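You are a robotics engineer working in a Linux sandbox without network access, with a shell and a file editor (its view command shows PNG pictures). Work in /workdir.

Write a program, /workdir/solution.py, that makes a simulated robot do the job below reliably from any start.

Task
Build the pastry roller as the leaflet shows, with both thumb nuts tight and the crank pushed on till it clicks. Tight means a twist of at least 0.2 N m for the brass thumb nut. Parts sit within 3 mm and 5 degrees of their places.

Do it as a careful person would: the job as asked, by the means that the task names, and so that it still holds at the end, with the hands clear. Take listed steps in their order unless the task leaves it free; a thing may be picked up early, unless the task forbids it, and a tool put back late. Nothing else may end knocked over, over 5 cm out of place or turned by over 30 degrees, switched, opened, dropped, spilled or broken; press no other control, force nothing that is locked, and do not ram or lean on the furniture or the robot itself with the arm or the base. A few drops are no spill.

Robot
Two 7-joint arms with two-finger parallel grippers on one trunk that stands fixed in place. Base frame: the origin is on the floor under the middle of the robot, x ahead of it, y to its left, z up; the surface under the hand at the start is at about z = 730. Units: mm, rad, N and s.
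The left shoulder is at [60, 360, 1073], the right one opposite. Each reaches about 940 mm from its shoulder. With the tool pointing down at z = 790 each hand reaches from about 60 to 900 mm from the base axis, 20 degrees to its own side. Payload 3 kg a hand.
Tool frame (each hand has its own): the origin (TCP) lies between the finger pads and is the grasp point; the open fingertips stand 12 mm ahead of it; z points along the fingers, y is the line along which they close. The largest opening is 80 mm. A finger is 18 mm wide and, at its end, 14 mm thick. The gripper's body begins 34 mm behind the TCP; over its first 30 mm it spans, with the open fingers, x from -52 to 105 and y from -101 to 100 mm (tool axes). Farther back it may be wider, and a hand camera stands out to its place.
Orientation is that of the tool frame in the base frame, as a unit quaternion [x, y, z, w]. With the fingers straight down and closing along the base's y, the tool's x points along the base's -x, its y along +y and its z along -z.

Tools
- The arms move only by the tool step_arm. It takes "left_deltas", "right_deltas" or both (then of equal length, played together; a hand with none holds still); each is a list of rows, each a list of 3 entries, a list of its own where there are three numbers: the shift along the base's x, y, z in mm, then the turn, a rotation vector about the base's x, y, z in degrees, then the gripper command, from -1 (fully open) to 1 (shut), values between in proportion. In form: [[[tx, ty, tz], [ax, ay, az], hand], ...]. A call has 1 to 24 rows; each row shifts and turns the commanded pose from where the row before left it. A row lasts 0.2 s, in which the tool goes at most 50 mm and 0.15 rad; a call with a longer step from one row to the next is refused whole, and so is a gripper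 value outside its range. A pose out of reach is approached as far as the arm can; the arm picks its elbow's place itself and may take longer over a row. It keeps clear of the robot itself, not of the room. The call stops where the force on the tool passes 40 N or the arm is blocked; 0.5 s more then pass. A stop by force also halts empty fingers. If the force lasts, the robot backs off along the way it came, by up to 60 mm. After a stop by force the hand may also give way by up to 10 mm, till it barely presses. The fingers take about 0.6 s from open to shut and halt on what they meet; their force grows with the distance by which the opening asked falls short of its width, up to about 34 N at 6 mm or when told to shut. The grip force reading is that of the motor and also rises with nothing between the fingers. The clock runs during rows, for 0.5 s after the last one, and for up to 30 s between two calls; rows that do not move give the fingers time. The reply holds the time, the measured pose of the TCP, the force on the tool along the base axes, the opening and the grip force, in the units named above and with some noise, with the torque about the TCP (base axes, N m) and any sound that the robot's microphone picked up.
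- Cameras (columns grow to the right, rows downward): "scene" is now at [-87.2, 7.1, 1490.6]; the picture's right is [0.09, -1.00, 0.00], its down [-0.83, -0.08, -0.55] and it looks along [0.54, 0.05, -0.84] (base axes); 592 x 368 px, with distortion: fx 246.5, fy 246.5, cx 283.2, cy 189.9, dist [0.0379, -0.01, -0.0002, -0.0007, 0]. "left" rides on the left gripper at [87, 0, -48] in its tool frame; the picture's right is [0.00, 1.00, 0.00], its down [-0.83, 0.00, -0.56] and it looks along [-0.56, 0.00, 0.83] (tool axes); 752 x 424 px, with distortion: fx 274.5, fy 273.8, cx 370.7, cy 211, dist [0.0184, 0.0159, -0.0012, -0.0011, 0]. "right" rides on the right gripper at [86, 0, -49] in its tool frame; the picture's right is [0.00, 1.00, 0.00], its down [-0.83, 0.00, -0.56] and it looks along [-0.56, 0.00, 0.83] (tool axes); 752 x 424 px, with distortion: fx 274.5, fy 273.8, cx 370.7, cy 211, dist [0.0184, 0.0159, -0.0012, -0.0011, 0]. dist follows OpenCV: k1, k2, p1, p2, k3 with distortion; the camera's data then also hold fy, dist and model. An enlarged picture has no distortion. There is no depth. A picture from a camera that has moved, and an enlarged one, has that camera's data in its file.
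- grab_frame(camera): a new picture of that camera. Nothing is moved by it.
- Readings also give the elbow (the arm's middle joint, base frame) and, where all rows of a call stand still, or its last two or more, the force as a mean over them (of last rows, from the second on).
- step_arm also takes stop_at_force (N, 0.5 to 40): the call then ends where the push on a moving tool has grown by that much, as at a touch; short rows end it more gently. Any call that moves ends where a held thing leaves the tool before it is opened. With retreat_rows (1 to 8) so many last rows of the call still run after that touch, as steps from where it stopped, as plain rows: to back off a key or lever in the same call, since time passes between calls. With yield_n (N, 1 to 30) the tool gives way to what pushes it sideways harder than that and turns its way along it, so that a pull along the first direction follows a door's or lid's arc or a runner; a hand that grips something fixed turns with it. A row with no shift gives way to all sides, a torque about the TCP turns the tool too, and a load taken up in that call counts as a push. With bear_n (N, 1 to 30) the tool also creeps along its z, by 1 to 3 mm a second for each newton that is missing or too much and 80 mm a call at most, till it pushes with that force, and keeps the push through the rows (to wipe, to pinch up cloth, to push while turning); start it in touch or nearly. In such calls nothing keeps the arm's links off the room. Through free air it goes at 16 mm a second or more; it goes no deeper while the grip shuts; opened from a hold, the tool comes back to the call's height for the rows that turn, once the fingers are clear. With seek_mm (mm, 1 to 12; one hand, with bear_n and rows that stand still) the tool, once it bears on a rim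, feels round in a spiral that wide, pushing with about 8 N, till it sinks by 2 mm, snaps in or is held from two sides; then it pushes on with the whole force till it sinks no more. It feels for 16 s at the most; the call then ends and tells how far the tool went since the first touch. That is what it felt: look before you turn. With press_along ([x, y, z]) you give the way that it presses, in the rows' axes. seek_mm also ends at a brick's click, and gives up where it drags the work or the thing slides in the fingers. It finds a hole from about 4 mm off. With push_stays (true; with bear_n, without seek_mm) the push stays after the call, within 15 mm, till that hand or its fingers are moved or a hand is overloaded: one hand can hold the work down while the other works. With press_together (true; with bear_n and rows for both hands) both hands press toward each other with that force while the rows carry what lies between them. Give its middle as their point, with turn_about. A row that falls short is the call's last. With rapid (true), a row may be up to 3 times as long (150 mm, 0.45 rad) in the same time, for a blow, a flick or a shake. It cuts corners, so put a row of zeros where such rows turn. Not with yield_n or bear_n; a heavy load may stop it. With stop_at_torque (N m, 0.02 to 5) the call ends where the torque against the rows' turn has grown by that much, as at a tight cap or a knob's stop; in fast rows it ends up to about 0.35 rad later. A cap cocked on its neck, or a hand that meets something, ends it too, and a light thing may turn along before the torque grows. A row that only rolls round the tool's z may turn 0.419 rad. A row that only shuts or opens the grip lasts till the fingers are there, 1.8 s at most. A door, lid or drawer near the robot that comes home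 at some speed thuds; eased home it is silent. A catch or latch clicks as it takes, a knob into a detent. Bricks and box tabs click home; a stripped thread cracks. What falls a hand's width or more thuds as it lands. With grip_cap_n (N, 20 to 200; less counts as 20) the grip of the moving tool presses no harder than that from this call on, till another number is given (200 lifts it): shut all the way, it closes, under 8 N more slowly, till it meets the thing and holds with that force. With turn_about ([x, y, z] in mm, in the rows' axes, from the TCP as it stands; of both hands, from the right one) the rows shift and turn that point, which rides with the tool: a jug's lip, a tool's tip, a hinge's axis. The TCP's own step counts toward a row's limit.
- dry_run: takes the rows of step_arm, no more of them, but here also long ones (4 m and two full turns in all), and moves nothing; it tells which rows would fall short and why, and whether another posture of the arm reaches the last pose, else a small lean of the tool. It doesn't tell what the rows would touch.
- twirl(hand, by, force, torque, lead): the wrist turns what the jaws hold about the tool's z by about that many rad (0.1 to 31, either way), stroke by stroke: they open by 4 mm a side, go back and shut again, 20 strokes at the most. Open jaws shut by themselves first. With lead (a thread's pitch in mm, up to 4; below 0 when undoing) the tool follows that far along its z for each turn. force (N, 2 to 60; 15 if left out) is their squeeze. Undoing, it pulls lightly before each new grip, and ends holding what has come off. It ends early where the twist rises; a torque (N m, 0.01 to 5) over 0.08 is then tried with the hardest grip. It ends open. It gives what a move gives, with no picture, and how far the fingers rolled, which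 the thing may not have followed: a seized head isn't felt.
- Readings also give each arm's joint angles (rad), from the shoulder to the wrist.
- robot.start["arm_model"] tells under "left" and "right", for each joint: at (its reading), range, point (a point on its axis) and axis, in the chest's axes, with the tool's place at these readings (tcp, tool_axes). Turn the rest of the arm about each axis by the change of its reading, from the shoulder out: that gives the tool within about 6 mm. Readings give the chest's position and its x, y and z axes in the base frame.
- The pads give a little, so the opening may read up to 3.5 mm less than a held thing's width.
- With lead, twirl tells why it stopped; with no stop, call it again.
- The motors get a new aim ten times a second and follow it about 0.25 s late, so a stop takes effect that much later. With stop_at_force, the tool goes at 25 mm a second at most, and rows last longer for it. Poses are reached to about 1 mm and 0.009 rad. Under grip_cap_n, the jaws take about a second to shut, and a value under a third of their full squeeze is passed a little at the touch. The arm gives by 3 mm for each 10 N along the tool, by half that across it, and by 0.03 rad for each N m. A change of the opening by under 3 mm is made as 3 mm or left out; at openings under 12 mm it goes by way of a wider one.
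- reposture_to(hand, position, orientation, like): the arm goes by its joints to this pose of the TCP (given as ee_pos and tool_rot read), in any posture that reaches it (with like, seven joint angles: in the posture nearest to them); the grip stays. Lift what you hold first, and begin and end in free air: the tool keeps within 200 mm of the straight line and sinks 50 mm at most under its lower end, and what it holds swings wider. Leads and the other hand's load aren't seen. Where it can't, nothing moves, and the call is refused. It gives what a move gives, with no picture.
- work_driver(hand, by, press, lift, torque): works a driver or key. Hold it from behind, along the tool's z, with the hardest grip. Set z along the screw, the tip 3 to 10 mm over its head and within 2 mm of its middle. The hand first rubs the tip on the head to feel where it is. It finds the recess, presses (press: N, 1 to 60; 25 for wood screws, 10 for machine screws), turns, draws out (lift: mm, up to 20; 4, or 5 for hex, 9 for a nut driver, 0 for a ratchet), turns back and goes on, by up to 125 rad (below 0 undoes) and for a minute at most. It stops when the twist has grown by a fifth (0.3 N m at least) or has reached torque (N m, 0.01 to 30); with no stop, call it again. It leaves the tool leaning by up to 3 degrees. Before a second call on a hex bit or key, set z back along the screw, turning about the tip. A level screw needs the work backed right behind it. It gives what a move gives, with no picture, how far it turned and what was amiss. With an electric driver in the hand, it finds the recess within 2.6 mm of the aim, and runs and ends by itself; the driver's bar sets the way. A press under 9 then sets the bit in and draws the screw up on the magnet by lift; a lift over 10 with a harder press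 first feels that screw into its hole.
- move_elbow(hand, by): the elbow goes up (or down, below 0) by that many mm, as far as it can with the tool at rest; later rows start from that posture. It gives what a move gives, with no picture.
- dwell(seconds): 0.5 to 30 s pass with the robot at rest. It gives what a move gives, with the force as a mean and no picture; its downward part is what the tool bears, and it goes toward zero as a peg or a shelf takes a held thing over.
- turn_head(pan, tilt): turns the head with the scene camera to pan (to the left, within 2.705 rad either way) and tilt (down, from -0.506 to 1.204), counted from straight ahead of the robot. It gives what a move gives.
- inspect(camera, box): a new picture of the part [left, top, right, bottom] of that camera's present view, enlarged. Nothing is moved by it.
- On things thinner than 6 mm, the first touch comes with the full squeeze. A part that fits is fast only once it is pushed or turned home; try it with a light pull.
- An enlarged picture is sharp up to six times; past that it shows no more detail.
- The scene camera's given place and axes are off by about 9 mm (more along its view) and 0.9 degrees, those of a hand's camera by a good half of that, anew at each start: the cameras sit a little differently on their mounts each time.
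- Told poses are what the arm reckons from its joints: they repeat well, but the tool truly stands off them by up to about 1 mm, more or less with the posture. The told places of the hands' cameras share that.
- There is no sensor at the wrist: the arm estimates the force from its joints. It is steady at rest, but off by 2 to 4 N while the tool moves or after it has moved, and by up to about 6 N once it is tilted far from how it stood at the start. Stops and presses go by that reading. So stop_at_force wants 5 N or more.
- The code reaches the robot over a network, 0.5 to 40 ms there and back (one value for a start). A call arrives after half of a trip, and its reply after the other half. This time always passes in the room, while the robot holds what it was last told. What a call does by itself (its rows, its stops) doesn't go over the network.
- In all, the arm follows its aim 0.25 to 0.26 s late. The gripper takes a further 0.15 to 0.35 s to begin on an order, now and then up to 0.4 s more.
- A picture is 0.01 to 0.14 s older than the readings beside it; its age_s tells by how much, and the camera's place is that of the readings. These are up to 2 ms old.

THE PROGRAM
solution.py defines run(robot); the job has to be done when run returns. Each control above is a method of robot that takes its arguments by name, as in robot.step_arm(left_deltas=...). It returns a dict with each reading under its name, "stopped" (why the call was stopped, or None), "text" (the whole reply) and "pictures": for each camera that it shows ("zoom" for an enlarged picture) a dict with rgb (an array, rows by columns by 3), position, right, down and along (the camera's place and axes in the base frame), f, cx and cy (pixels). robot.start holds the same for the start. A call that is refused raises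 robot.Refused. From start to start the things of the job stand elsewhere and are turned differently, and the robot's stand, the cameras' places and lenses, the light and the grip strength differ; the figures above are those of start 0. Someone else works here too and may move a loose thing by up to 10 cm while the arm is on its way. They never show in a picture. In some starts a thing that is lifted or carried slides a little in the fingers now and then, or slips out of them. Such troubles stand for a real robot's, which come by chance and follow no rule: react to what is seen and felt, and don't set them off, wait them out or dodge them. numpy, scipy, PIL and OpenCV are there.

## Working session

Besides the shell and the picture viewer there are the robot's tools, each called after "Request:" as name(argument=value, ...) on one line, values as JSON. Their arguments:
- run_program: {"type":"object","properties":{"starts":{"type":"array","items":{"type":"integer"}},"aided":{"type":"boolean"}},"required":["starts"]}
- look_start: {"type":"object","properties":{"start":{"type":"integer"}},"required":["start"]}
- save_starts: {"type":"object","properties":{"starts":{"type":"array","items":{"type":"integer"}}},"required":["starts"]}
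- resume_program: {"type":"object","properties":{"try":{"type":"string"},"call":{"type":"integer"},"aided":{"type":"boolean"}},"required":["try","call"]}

Start 0 reads:
clock: 0.0
left_ee_pos: [543.6, 141.2, 1004.6]
left_tool_rot: [0.0, 1.0, 0.0, 0.0]
left_ft_force: [0.0, 0.0, 0.0]
left_wrist_torque: [0.0, 0.0, 0.0]
left_width: 80.0
left_gripper_force: 0.0
left_joint angles: [0.342, 0.028, 0.084, 2.217, -0.003, 0.897, 0.426]
left_elbow: [143.2, 323.0, 1387.0]
right_ee_pos: [531.0, -224.3, 1044.6]
right_tool_rot: [0.0, 1.0, 0.0, 0.0]
right_ft_force: [0.0, 0.0, 0.0]
right_wrist_torque: [0.0, 0.0, 0.0]
right_width: 80.0
right_gripper_force: 0.0
right_joint angles: [0.183, -0.141, 0.094, 2.304, 0.016, 0.979, 0.269]
right_elbow: [94.9, -346.1, 1397.1]
chest position: [0.0, -0.1, 1073.2]
chest axes: [[1.0, -0.0002, 0.0], [0.0002, 1.0, 0.0], [0.0, 0.0, 1.0]]
head pan, tilt: [0.093, 0.991]
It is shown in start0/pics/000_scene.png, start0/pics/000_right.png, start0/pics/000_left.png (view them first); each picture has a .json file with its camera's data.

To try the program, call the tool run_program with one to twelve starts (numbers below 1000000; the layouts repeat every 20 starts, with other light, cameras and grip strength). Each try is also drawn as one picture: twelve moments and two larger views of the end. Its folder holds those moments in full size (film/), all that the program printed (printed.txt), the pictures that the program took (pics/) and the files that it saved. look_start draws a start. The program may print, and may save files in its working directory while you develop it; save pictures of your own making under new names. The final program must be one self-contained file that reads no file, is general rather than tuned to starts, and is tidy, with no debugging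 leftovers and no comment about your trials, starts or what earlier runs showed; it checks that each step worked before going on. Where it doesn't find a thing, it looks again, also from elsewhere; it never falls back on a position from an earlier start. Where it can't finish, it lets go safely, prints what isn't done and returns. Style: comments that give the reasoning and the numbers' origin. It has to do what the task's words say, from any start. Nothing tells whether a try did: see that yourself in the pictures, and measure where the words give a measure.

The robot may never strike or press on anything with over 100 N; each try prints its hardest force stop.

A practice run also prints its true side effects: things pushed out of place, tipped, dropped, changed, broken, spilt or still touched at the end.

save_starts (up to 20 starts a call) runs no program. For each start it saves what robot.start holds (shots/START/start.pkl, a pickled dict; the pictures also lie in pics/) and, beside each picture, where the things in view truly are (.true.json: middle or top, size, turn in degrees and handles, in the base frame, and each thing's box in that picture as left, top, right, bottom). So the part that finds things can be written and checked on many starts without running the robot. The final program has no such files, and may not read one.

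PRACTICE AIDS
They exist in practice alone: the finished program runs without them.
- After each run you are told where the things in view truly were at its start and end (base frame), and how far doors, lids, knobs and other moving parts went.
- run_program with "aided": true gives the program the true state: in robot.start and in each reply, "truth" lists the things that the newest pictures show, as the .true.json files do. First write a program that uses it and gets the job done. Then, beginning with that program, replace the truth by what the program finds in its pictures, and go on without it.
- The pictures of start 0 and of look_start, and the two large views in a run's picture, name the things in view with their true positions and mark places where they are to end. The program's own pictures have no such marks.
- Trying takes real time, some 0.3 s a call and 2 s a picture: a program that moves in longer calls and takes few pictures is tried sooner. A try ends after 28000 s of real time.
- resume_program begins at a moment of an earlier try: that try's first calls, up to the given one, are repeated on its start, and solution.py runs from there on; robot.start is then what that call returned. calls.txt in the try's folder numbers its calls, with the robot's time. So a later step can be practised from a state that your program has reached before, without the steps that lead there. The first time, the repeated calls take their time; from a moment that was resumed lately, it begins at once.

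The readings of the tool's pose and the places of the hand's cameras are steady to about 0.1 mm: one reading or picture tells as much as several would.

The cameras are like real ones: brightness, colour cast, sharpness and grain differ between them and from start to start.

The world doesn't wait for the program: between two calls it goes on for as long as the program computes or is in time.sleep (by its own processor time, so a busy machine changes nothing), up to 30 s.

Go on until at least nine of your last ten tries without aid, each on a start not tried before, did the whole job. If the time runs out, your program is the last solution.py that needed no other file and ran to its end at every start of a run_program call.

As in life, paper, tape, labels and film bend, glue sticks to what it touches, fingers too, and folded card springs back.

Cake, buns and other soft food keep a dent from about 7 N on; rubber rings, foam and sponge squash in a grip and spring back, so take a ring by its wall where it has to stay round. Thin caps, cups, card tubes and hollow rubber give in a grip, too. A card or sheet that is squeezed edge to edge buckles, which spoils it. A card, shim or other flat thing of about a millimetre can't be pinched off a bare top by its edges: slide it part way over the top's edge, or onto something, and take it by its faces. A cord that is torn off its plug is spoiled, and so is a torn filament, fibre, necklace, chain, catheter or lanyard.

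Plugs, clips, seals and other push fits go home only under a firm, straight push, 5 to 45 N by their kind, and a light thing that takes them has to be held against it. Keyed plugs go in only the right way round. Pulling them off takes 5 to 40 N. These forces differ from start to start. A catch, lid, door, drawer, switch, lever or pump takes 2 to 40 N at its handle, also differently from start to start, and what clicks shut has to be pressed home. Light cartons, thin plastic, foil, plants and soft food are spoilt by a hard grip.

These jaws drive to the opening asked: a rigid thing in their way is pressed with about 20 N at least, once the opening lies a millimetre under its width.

```bash
cd /workdir; ls -laR . | head -50; cat start0/pics/*.json; nproc; free -g; python3 -c "import cv2, scipy, numpy; print(cv2.__version__, scipy.__version__, numpy.__version__)"; python3 --version; pip list 2>/dev/null
```

```text
.:
total 16
drwxr-xr-x  4 agent agent 4096 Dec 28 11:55 .
drwxr-xr-x 22 root  root  4096 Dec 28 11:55 ..
drwxr-xr-x  2 agent agent 4096 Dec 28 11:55 pics
drwxr-xr-x  3 agent agent 4096 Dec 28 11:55 start0

./pics:
total 8
drwxr-xr-x 2 agent agent 4096 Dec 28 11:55 .
drwxr-xr-x 4 agent agent 4096 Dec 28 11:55 ..

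./start0:
total 12
drwxr-xr-x 3 agent agent 4096 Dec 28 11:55 .
drwxr-xr-x 4 agent agent 4096 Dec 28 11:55 ..
drwxr-xr-x 2 agent agent 4096 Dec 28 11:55 pics

./start0/pics:
total 1100
drwxr-xr-x 2 agent agent   4096 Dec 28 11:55 .
drwxr-xr-x 3 agent agent   4096 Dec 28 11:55 ..
-rw-r--r-- 1 agent agent    272 Jan  1  1970 000_left.json
-rw-r--r-- 1 agent agent 431757 Jan  1  1970 000_left.png
-rw-r--r-- 1 agent agent    275 Jan  1  1970 000_right.json
-rw-r--r-- 1 agent agent 377279 Jan  1  1970 000_right.png
-rw-r--r-- 1 agent agent    269 Jan  1  1970 000_scene.json
-rw-r--r-- 1 agent agent 289155 Jan  1  1970 000_scene.png
{"position": [456.9, 142.1, 1053.8], "right": [0.0009, 1.0, -0.0005], "down": [0.8266, -0.0004, 0.5628], "along": [0.5628, -0.001, -0.8266], "f": 274.5, "cx": 370.7, "cy": 211.0, "fy": 273.8, "dist": [0.0184, 0.0159, -0.0012, -0.0011, 0], "model": "radial", "age_s": 0.03}{"position": [444.7, -224.8, 1093.8], "right": [0.0007, 1.0, -0.0007], "down": [0.8261, -0.0002, 0.5635], "along": [0.5635, -0.0009, -0.8261], "f": 274.5, "cx": 370.7, "cy": 211.0, "fy": 273.8, "dist": [0.0184, 0.0159, -0.0012, -0.0011, 0], "model": "radial", "age_s": 0.025}{"position": [-87.2, 7.1, 1490.6], "right": [0.0915, -0.9958, 0.0], "down": [-0.8337, -0.0766, -0.5469], "along": [0.5446, 0.05, -0.8372], "f": 246.5, "cx": 283.2, "cy": 189.9, "fy": 246.5, "dist": [0.0379, -0.01, -0.0002, -0.0007, 0], "model": "radial", "age_s": 0.05}2
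               total        used        free      shared  buff/cache   available
Mem:               3           0           3           0           0           3
Swap:              0           0           0
4.12.0 1.16.1 2.3.5
Python 3.13.15
```

View /workdir/start0/pics/000_scene.png

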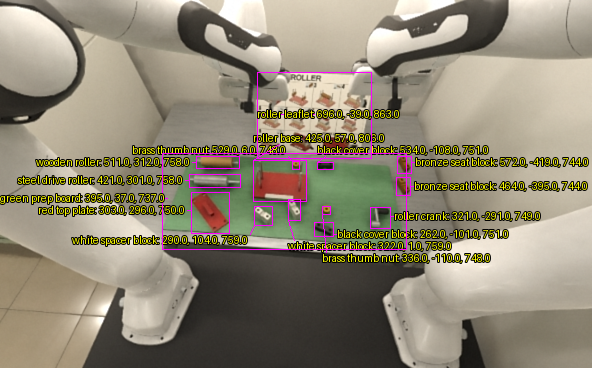

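View /workdir/start0/pics/000_right.png

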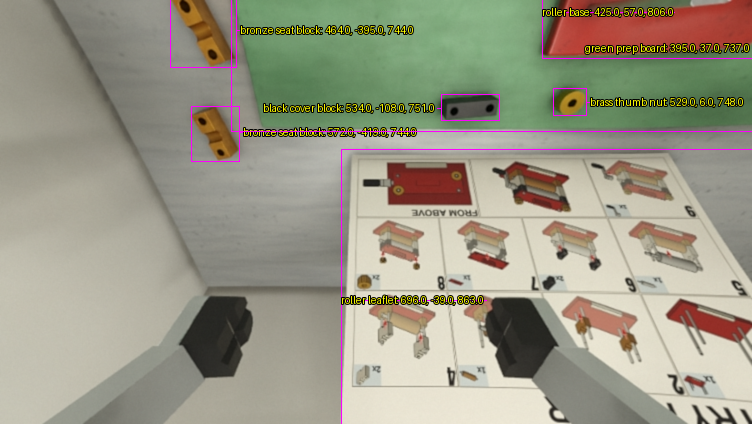

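View /workdir/start0/pics/000_left.png

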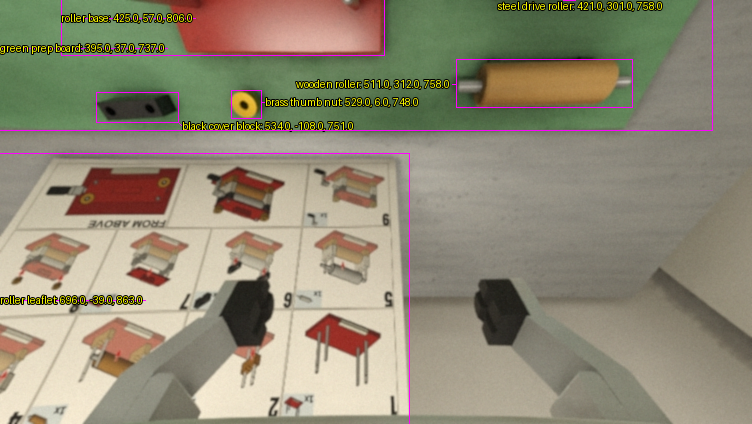

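Request:
save_starts(starts=[0,1,2,3,4,5,6,7,8,9,10,11,12,13,14,15,16,17,18,19])

```text
shots/0: start.pkl, pics/000_scene.true.json, pics/000_right.true.json, pics/000_left.true.json
shots/1: start.pkl, pics/000_scene.true.json, pics/000_right.true.json, pics/000_left.true.json
shots/2: start.pkl, pics/000_scene.true.json, pics/000_right.true.json, pics/000_left.true.json
shots/3: start.pkl, pics/000_scene.true.json, pics/000_right.true.json, pics/000_left.true.json
shots/4: start.pkl, pics/000_scene.true.json, pics/000_right.true.json, pics/000_left.true.json
shots/5: start.pkl, pics/000_scene.true.json, pics/000_right.true.json, pics/000_left.true.json
shots/6: start.pkl, pics/000_scene.true.json, pics/000_right.true.json, pics/000_left.true.json
shots/7: start.pkl, pics/000_scene.true.json, pics/000_right.true.json, pics/000_left.true.json
shots/8: start.pkl, pics/000_scene.true.json, pics/000_right.true.json, pics/000_left.true.json
shots/9: start.pkl, pics/000_scene.true.json, pics/000_right.true.json, pics/000_left.true.json
shots/10: start.pkl, pics/000_scene.true.json, pics/000_right.true.json, pics/000_left.true.json
shots/11: start.pkl, pics/000_scene.true.json, pics/000_right.true.json, pics/000_left.true.json
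shots/12: start.pkl, pics/000_scene.true.json, pics/000_right.true.json, pics/000_left.true.json
shots/13: start.pkl, pics/000_scene.true.json, pics/000_right.true.json, pics/000_left.true.json
shots/14: start.pkl, pics/000_scene.true.json, pics/000_right.true.json, pics/000_left.true.json
shots/15: start.pkl, pics/000_scene.true.json, pics/000_right.true.json, pics/000_left.true.json
shots/16: start.pkl, pics/000_scene.true.json, pics/000_right.true.json, pics/000_left.true.json
shots/17: start.pkl, pics/000_scene.true.json, pics/000_right.true.json, pics/000_left.true.json
shots/18: start.pkl, pics/000_scene.true.json, pics/000_right.true.json, pics/000_left.true.json
shots/19: start.pkl, pics/000_scene.true.json, pics/000_right.true.json, pics/000_left.true.json
```

```bash
cd /workdir; ls shots/0 shots/0/pics; cat shots/0/pics/000_scene.true.json; echo; python3 -c "
import pickle
s=pickle.load(open('shots/0/start.pkl','rb'))
for k,v in s.items():
    if k=='pictures':
        for c,p in v.items(): print(c,{a:(b if a!='rgb' else b.shape) for a,b in p.items()})
    else: print(k,repr(v))
"
```

```text
shots/0:
pics
start.pkl

shots/0/pics:
000_left.json
000_left.png
000_left.true.json
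000_right.json
000_right.png
000_right.true.json
000_scene.json
000_scene.png
000_scene.true.json
{"time_s": 0.0, "things": [{"name": "bronze seat block", "centre": [572.0, -419.0, 744.0], "size": [18.0, 58.0, 28.0], "yaw": 104.0, "tilt": 0, "foot_top_z": [730.0, 758.0], "box": [397, 156, 411, 173]}, {"name": "bronze seat block", "centre": [464.0, -395.0, 744.0], "size": [18.0, 58.0, 28.0], "yaw": 107.0, "tilt": 0, "foot_top_z": [730.0, 758.0], "box": [396, 177, 410, 195]}, {"name": "white spacer block", "centre": [290.0, 104.0, 759.0], "size": [18.0, 58.0, 42.0], "yaw": 147.0, "tilt": 0, "foot_top_z": [738.0, 779.0], "box": [254, 206, 272, 225]}, {"name": "white spacer block", "centre": [322.0, 1.0, 759.0], "size": [18.0, 58.0, 42.0], "yaw": -59.0, "tilt": 0, "foot_top_z": [738.0, 779.0], "box": [288, 199, 300, 220]}, {"name": "black cover block", "centre": [262.0, -101.0, 751.0], "size": [18.0, 58.0, 26.0], "yaw": 158.0, "tilt": 0, "foot_top_z": [738.0, 764.0], "box": [314, 222, 333, 236]}, {"name": "black cover block", "centre": [534.0, -108.0, 751.0], "size": [18.0, 58.0, 26.0], "yaw": -175.0, "tilt": 0, "foot_top_z": [738.0, 764.0], "box": [317, 162, 333, 169]}, {"name": "wooden roller", "centre": [511.0, 312.0, 758.0], "size": [40.0, 40.0, 166.0], "yaw": 180.0, "tilt": 90, "foot_top_z": [737.0, 779.0], "box": [196, 156, 239, 168]}, {"name": "steel drive roller", "centre": [421.0, 301.0, 758.0], "size": [40.0, 40.0, 187.0], "yaw": 180.0, "tilt": 90, "foot_top_z": [737.0, 779.0], "box": [189, 174, 240, 187]}, {"name": "red top plate", "centre": [303.0, 296.0, 750.0], "size": [162.0, 58.0, 24.0], "yaw": 45.0, "tilt": 0, "foot_top_z": [738.0, 762.0], "box": [191, 192, 229, 233]}, {"name": "brass thumb nut", "centre": [336.0, -110.0, 748.0], "size": [26.0, 26.0, 20.0],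 "yaw": 73.0, "tilt": 0, "foot_top_z": [738.0, 758.0], "box": [322, 206, 330, 214]}, {"name": "brass thumb nut", "centre": [529.0, 6.0, 748.0], "size": [26.0, 26.0, 20.0], "yaw": -50.0, "tilt": 0, "foot_top_z": [738.0, 758.0], "box": [292, 161, 299, 169]}, {"name": "roller crank", "centre": [321.0, -291.0, 749.0], "size": [75.0, 22.0, 66.0], "yaw": 0.0, "tilt": 90, "foot_top_z": [738.0, 760.0], "box": [370, 207, 390, 228]}, {"name": "roller base", "centre": [425.0, 57.0, 806.0], "size": [190.0, 117.0, 137.0], "yaw": -90.0, "tilt": 0, "foot_top_z": [738.0, 875.0], "box": [253, 160, 306, 201]}, {"name": "roller leaflet", "centre": [696.0, -39.0, 863.0], "size": [420.0, 193.0, 265.0], "yaw": -90.0, "tilt": 0, "foot_top_z": [730.0, 995.0], "box": [257, 72, 371, 158]}, {"name": "green prep board", "centre": [395.0, 37.0, 737.0], "size": [800.0, 340.0, 14.0], "yaw": -90.0, "tilt": 0, "foot_top_z": [730.0, 744.0], "box": [162, 153, 406, 249]}]}
stopped None
text 'clock: 0.0\nleft_ee_pos: [543.6, 141.2, 1004.6]\nleft_tool_rot: [0.0, 1.0, 0.0, 0.0]\nleft_ft_force: [0.0, 0.0, 0.0]\nleft_wrist_torque: [0.0, 0.0, 0.0]\nleft_width: 80.0\nleft_gripper_force: 0.0\nleft_joint angles: [0.342, 0.028, 0.084, 2.217, -0.003, 0.897, 0.426]\nleft_elbow: [143.2, 323.0, 1387.0]\nright_ee_pos: [531.0, -224.3, 1044.6]\nright_tool_rot: [0.0, 1.0, 0.0, 0.0]\nright_ft_force: [0.0, 0.0, 0.0]\nright_wrist_torque: [0.0, 0.0, 0.0]\nright_width: 80.0\nright_gripper_force: 0.0\nright_joint angles: [0.183, -0.141, 0.094, 2.304, 0.016, 0.979, 0.269]\nright_elbow: [94.9, -346.1, 1397.1]\nchest position: [0.0, -0.1, 1073.2]\nchest axes: [[1.0, -0.0002, 0.0], [0.0002, 1.0, 0.0], [0.0, 0.0, 1.0]]\nhead pan, tilt: [0.093, 0.991]'
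clock 0.0
left_ee_pos [543.6, 141.2, 1004.6]
left_tool_rot [0.0, 1.0, 0.0, 0.0]
left_ft_force [0.0, 0.0, 0.0]
left_wrist_torque [0.0, 0.0, 0.0]
left_width 80.0
left_gripper_force 0.0
left_joint angles [0.342, 0.028, 0.084, 2.217, -0.003, 0.897, 0.426]
left_elbow [143.2, 323.0, 1387.0]
right_ee_pos [531.0, -224.3, 1044.6]
right_tool_rot [0.0, 1.0, 0.0, 0.0]
right_ft_force [0.0, 0.0, 0.0]
right_wrist_torque [0.0, 0.0, 0.0]
right_width 80.0
right_gripper_force 0.0
right_joint angles [0.183, -0.141, 0.094, 2.304, 0.016, 0.979, 0.269]
right_elbow [94.9, -346.1, 1397.1]
chest position [0.0, -0.1, 1073.2]
chest axes [[1.0, -0.0002, 0.0], [0.0002, 1.0, 0.0], [0.0, 0.0, 1.0]]
head pan, tilt [0.093, 0.991]
scene {'position': array([ -87.2,    7.1, 1490.6]), 'right': array([ 0.0915, -0.9958,  0.    ]), 'down': array([-0.8337, -0.0766, -0.5469]), 'along': array([ 0.5446,  0.05  , -0.8372]), 'f': 246.5, 'cx': 283.2, 'cy': 189.9, 'fy': 246.5, 'dist': array([ 0.0379, -0.01  , -0.0002, -0.0007,  0.    ]), 'model': 'radial', 'age_s': 0.05, 'rgb': (368, 592, 3)}
right {'position': array([ 444.7, -224.8, 1093.8]), 'right': array([ 7.e-04,  1.e+00, -7.e-04]), 'down': array([ 8.261e-01, -2.000e-04,  5.635e-01]), 'along': array([ 0.5635, -0.0009, -0.8261]), 'f': 274.5, 'cx': 370.7, 'cy': 211.0, 'fy': 273.8, 'dist': array([ 0.0184,  0.0159, -0.0012, -0.0011,  0.    ]), 'model': 'radial', 'age_s': 0.025, 'rgb': (424, 752, 3)}
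left {'position': array([ 456.9,  142.1, 1053.8]), 'right': array([ 9.e-04,  1.e+00, -5.e-04]), 'down': array([ 8.266e-01, -4.000e-04,  5.628e-01]), 'along': array([ 0.5628, -0.001 , -0.8266]), 'f': 274.5, 'cx': 370.7, 'cy': 211.0, 'fy': 273.8, 'dist': array([ 0.0184,  0.0159, -0.0012, -0.0011,  0.    ]), 'model': 'radial', 'age_s': 0.03, 'rgb': (424, 752, 3)}
arm_model {'left': {'at': [0.34156, 0.02775, 0.08343, 2.21657, -0.00297, 0.89745, 0.42656], 'range': [[-2.86234, 2.86234], [-1.72788, 1.72788], [-2.86234, 2.86234], [0.10472, 3.03687], [-2.86234, 2.86234], [-0.57596, 3.12414], [-3.64774, 2.07694]], 'point': [[60.0, 360.0, 0.0], [60.0, 360.0, 0.0], [68.3, 357.1, 315.9], [143.4, 323.1, 313.6], [463.6, 177.7, 138.6], [463.6, 177.7, 138.6], [543.7, 141.3, 31.6]], 'axis': [[0.0, 0.0, -1.0], [0.335, 0.9422, 0.0], [-0.0262, 0.0093, -0.9996], [0.4122, 0.9111, -0.0023], [-0.7116, 0.3236, 0.6237], [0.4139, 0.9103, 0.0], [0.0001, -0.0001, 1.0]], 'slides': [False, False, False, False, False, False, False], 'tcp': [543.7, 141.3, -68.4], 'tool_axes': [[-1.0, 0.0002, 0.0001], [0.0002, 1.0, 0.0001], [-0.0001, 0.0001, -1.0]]}, 'right': {'at': [0.18343, -0.14085, 0.09512, 2.30314, 0.01588, 0.97843, 0.26843], 'range': [[-2.86234, 2.86234], [-1.72788, 1.72788], [-2.86234, 2.86234], [0.10472, 3.03687], [-2.86234, 2.86234], [-0.57596, 3.12414], [-3.64774, 2.07694]], 'point': [[60.0, -360.0, 0.0], [60.0, -360.0, 0.0], [16.4, -368.1, 312.9], [94.9, -345.6, 324.4], [446.2, -247.5, 178.6], [446.2, -247.5, 178.6], [531.0, -224.1, 71.6]], 'axis': [[0.0, 0.0, 1.0], [-0.1824, 0.9832, 0.0], [-0.138, -0.0256, 0.9901], [-0.274, 0.9616, -0.0133], [0.8001, 0.2202, -0.558], [-0.2655, 0.9641, -0.0001], [0.0004, 0.0, -1.0]], 'slides': [False, False, False, False, False, False, False], 'tcp': [531.1, -224.1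, -28.4], 'tool_axes': [[-1.0, -0.0002, -0.0004], [-0.0002, 1.0, 0.0], [0.0004, 0.0, -1.0]]}}
```

```bash
cd /workdir; python3 -c "
from PIL import Image
for k in range(2):
    W=Image.new('RGB',(2*900,5*330))
    for i in range(10):
        im=Image.open(f'shots/{k*10+i}/pics/000_scene.png').crop((110,110,500,253+30)).resize((900,399),Image.LANCZOS).crop((0,50,900,380))
        W.paste(im,((i%2)*900,(i//2)*330))
    W.save(f'/tmp/m{k}.png')
"
```

```text
(no output)
```

View /tmp/m0.png

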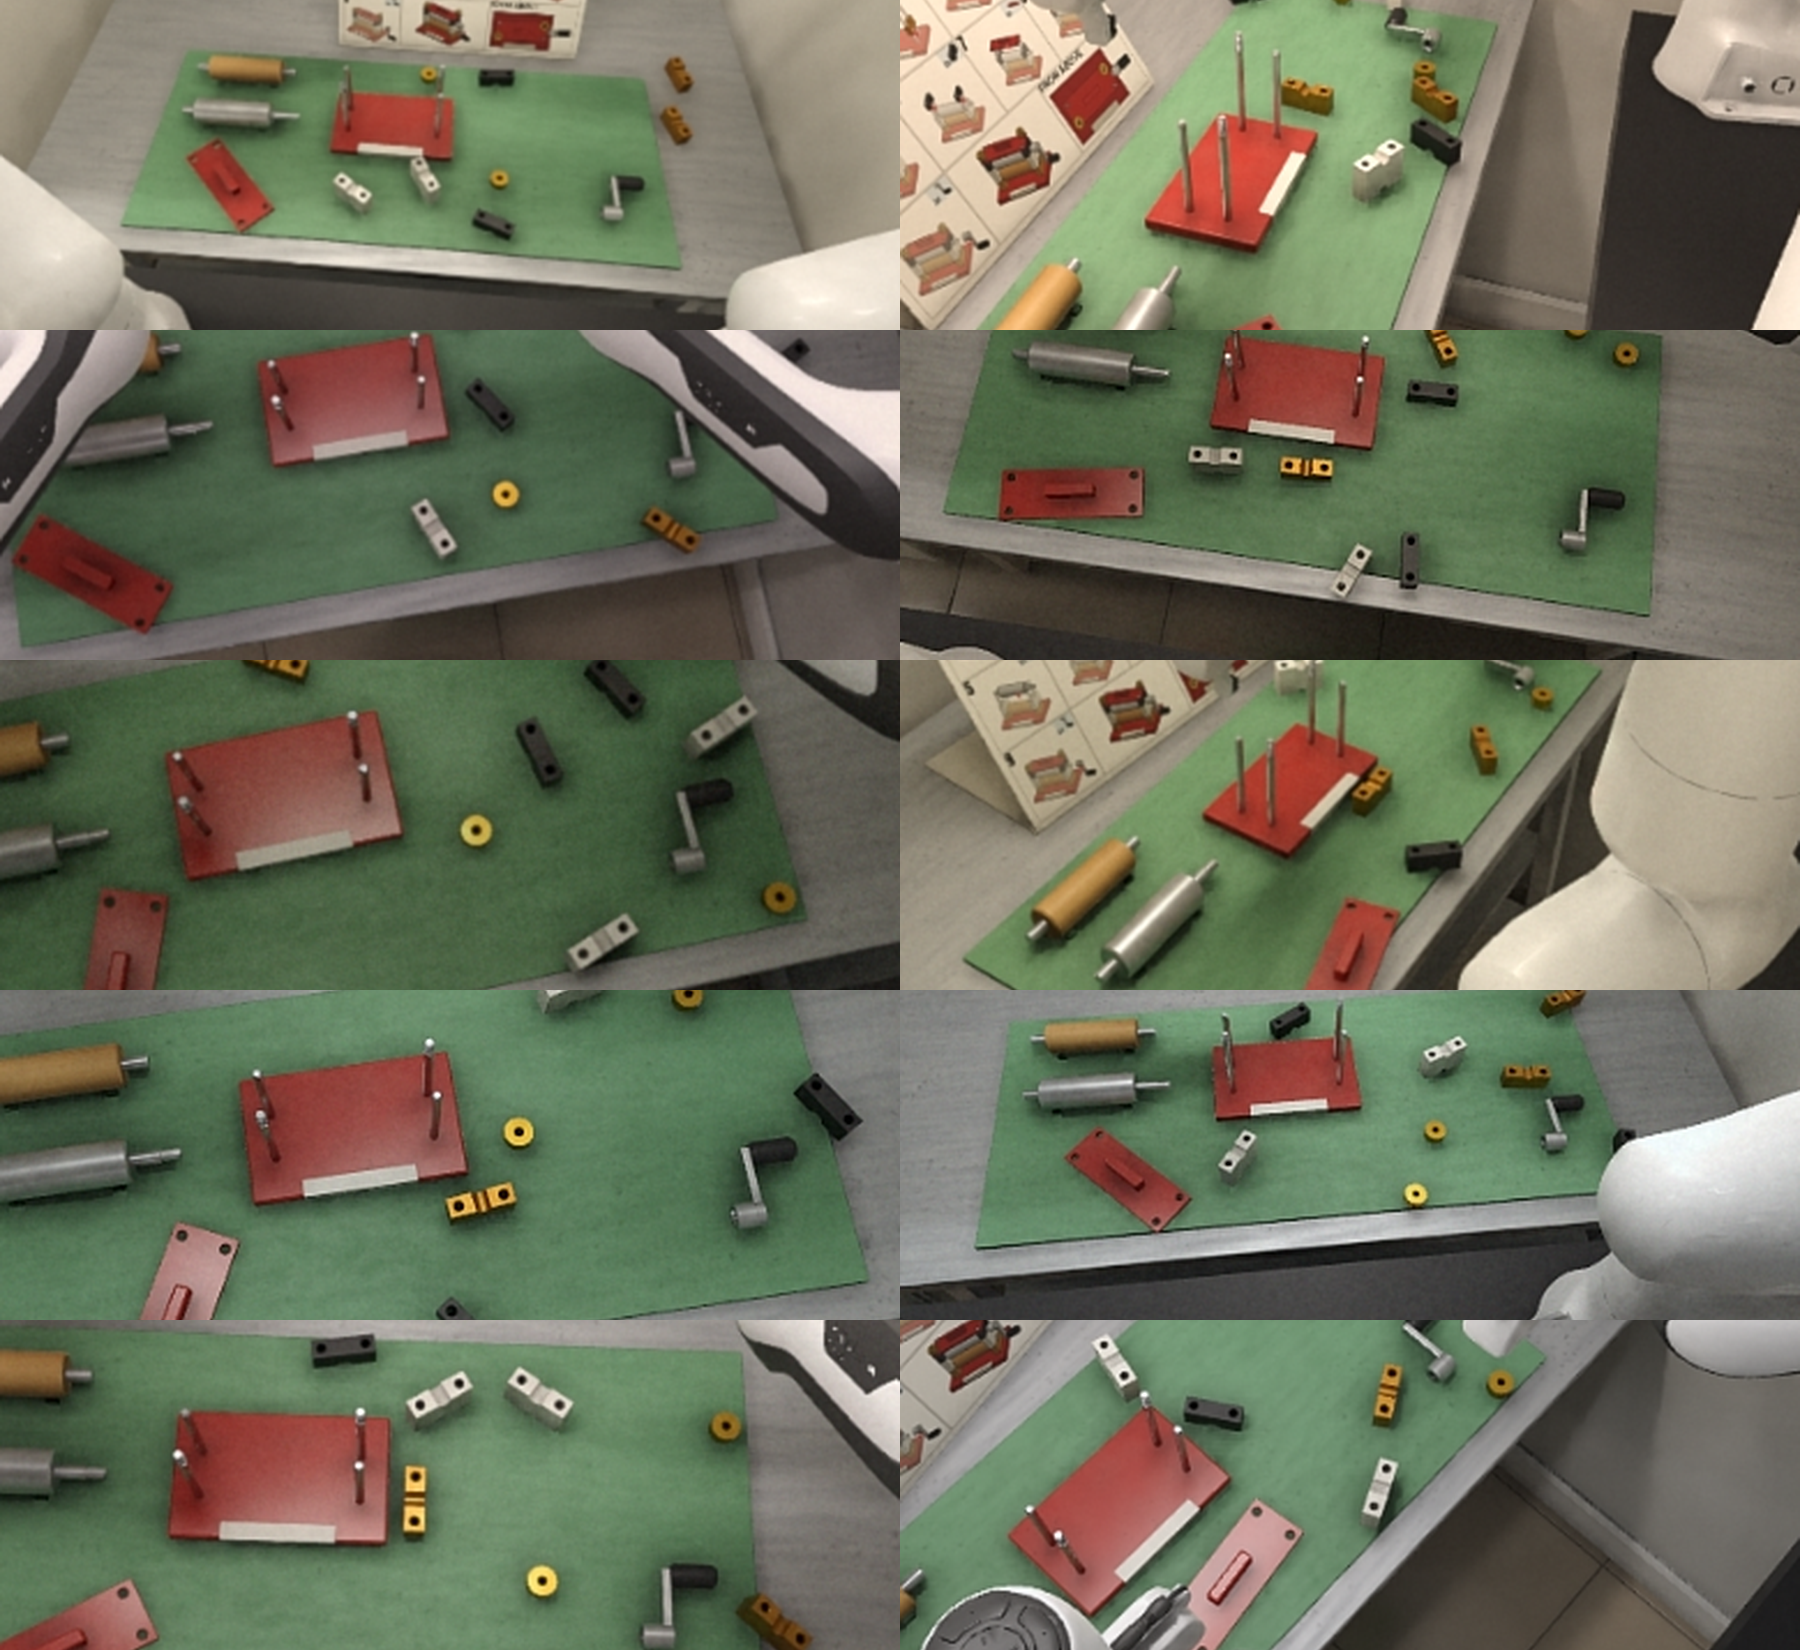

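View /tmp/m1.png

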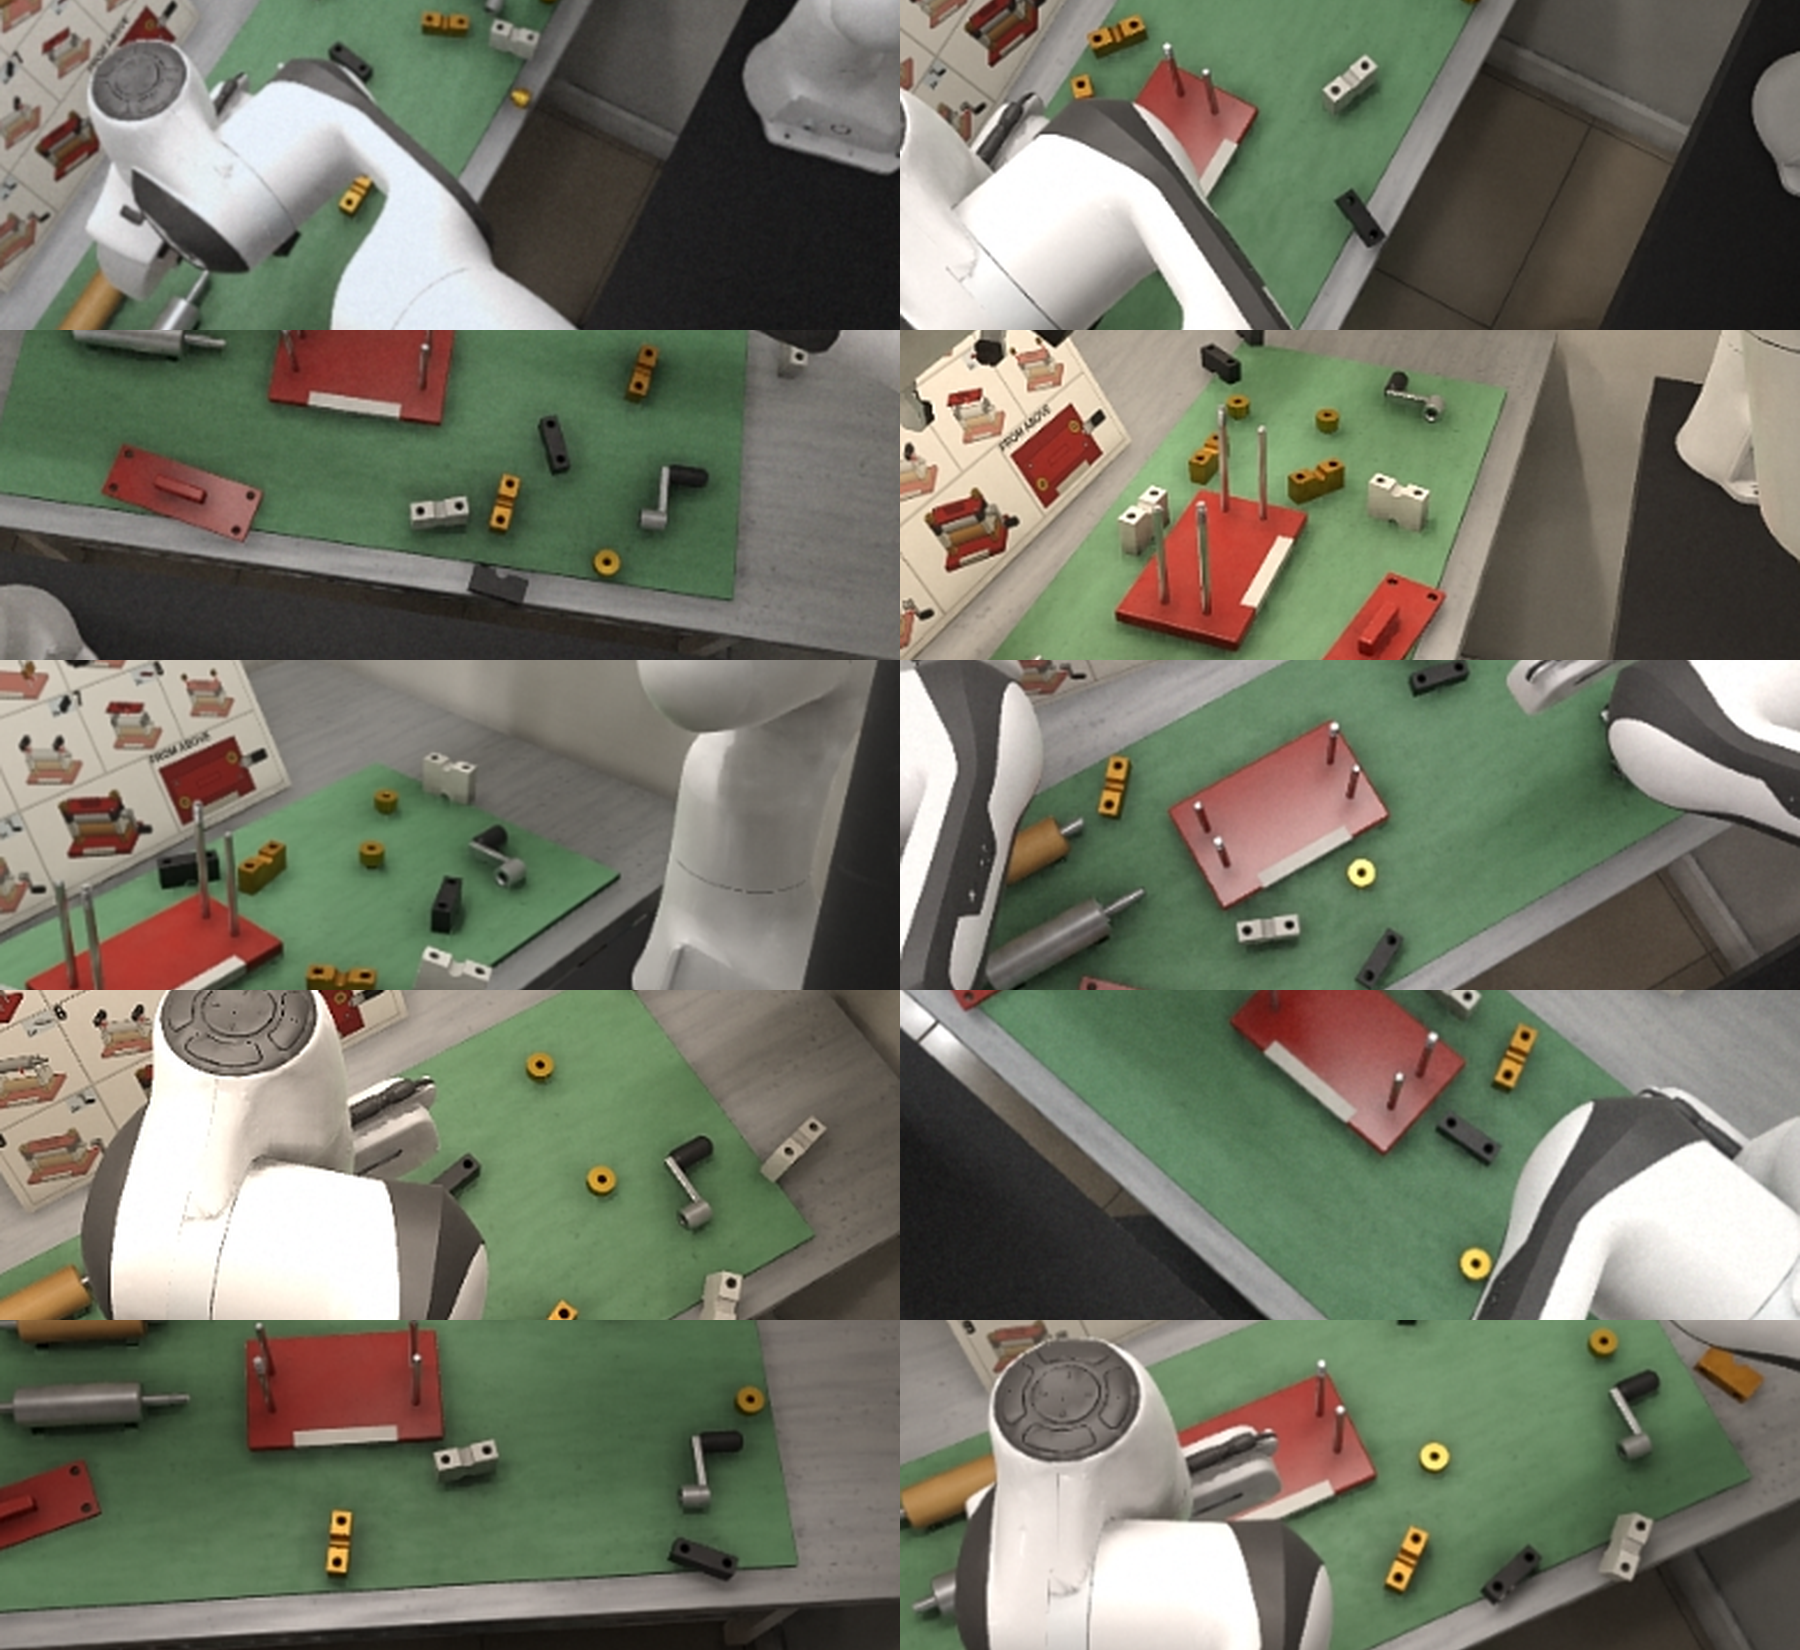

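```bash
cd /workdir; python3 -c "
import json,pickle
for i in range(20):
    t=json.load(open(f'shots/{i}/pics/000_scene.true.json'))['things']
    s=pickle.load(open(f'shots/{i}/start.pkl','rb'))
    print('---',i,s['left_ee_pos'],s['right_ee_pos'],s['chest position'],s['head pan, tilt'], s['pictures']['scene']['f'],s['pictures']['left']['f'])
    print('; '.join(f\"{x['name'].split()[0][:3]+x['name'].split()[-1][:3]} {int(x['centre'][0])},{int(x['centre'][1])},{int(x['centre'][2])} y{int(x['yaw'])} t{int(x['tilt'])}\" for x in t))
"
```

```text
--- 0 [543.6, 141.2, 1004.6] [531.0, -224.3, 1044.6] [0.0, -0.1, 1073.2] [0.093, 0.991] 246.5 274.5
broblo 572,-419,744 y104 t0; broblo 464,-395,744 y107 t0; whiblo 290,104,759 y147 t0; whiblo 322,1,759 y-59 t0; blablo 262,-101,751 y158 t0; blablo 534,-108,751 y-175 t0; woorol 511,312,758 y180 t90; sterol 421,301,758 y180 t90; redpla 303,296,750 y45 t0; branut 336,-110,748 y73 t0; branut 529,6,748 y-50 t0; rolcra 321,-291,749 y0 t90; rolbas 425,57,806 y-90 t0; rollea 696,-39,863 y-90 t0; greboa 395,37,737 y-90 t0Traceback (most recent call last):
  File "<string>", line 6, in <module>
    print('---',i,s['left_ee_pos'],s['right_ee_pos'],s['chest position'],s['head pan, tilt'], s['pictures']['scene']['f'],s['pictures']['left']['f'])
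                                                                         ~^^^^^^^^^^^^^^^^^^
KeyError: 'head pan, tilt'
```

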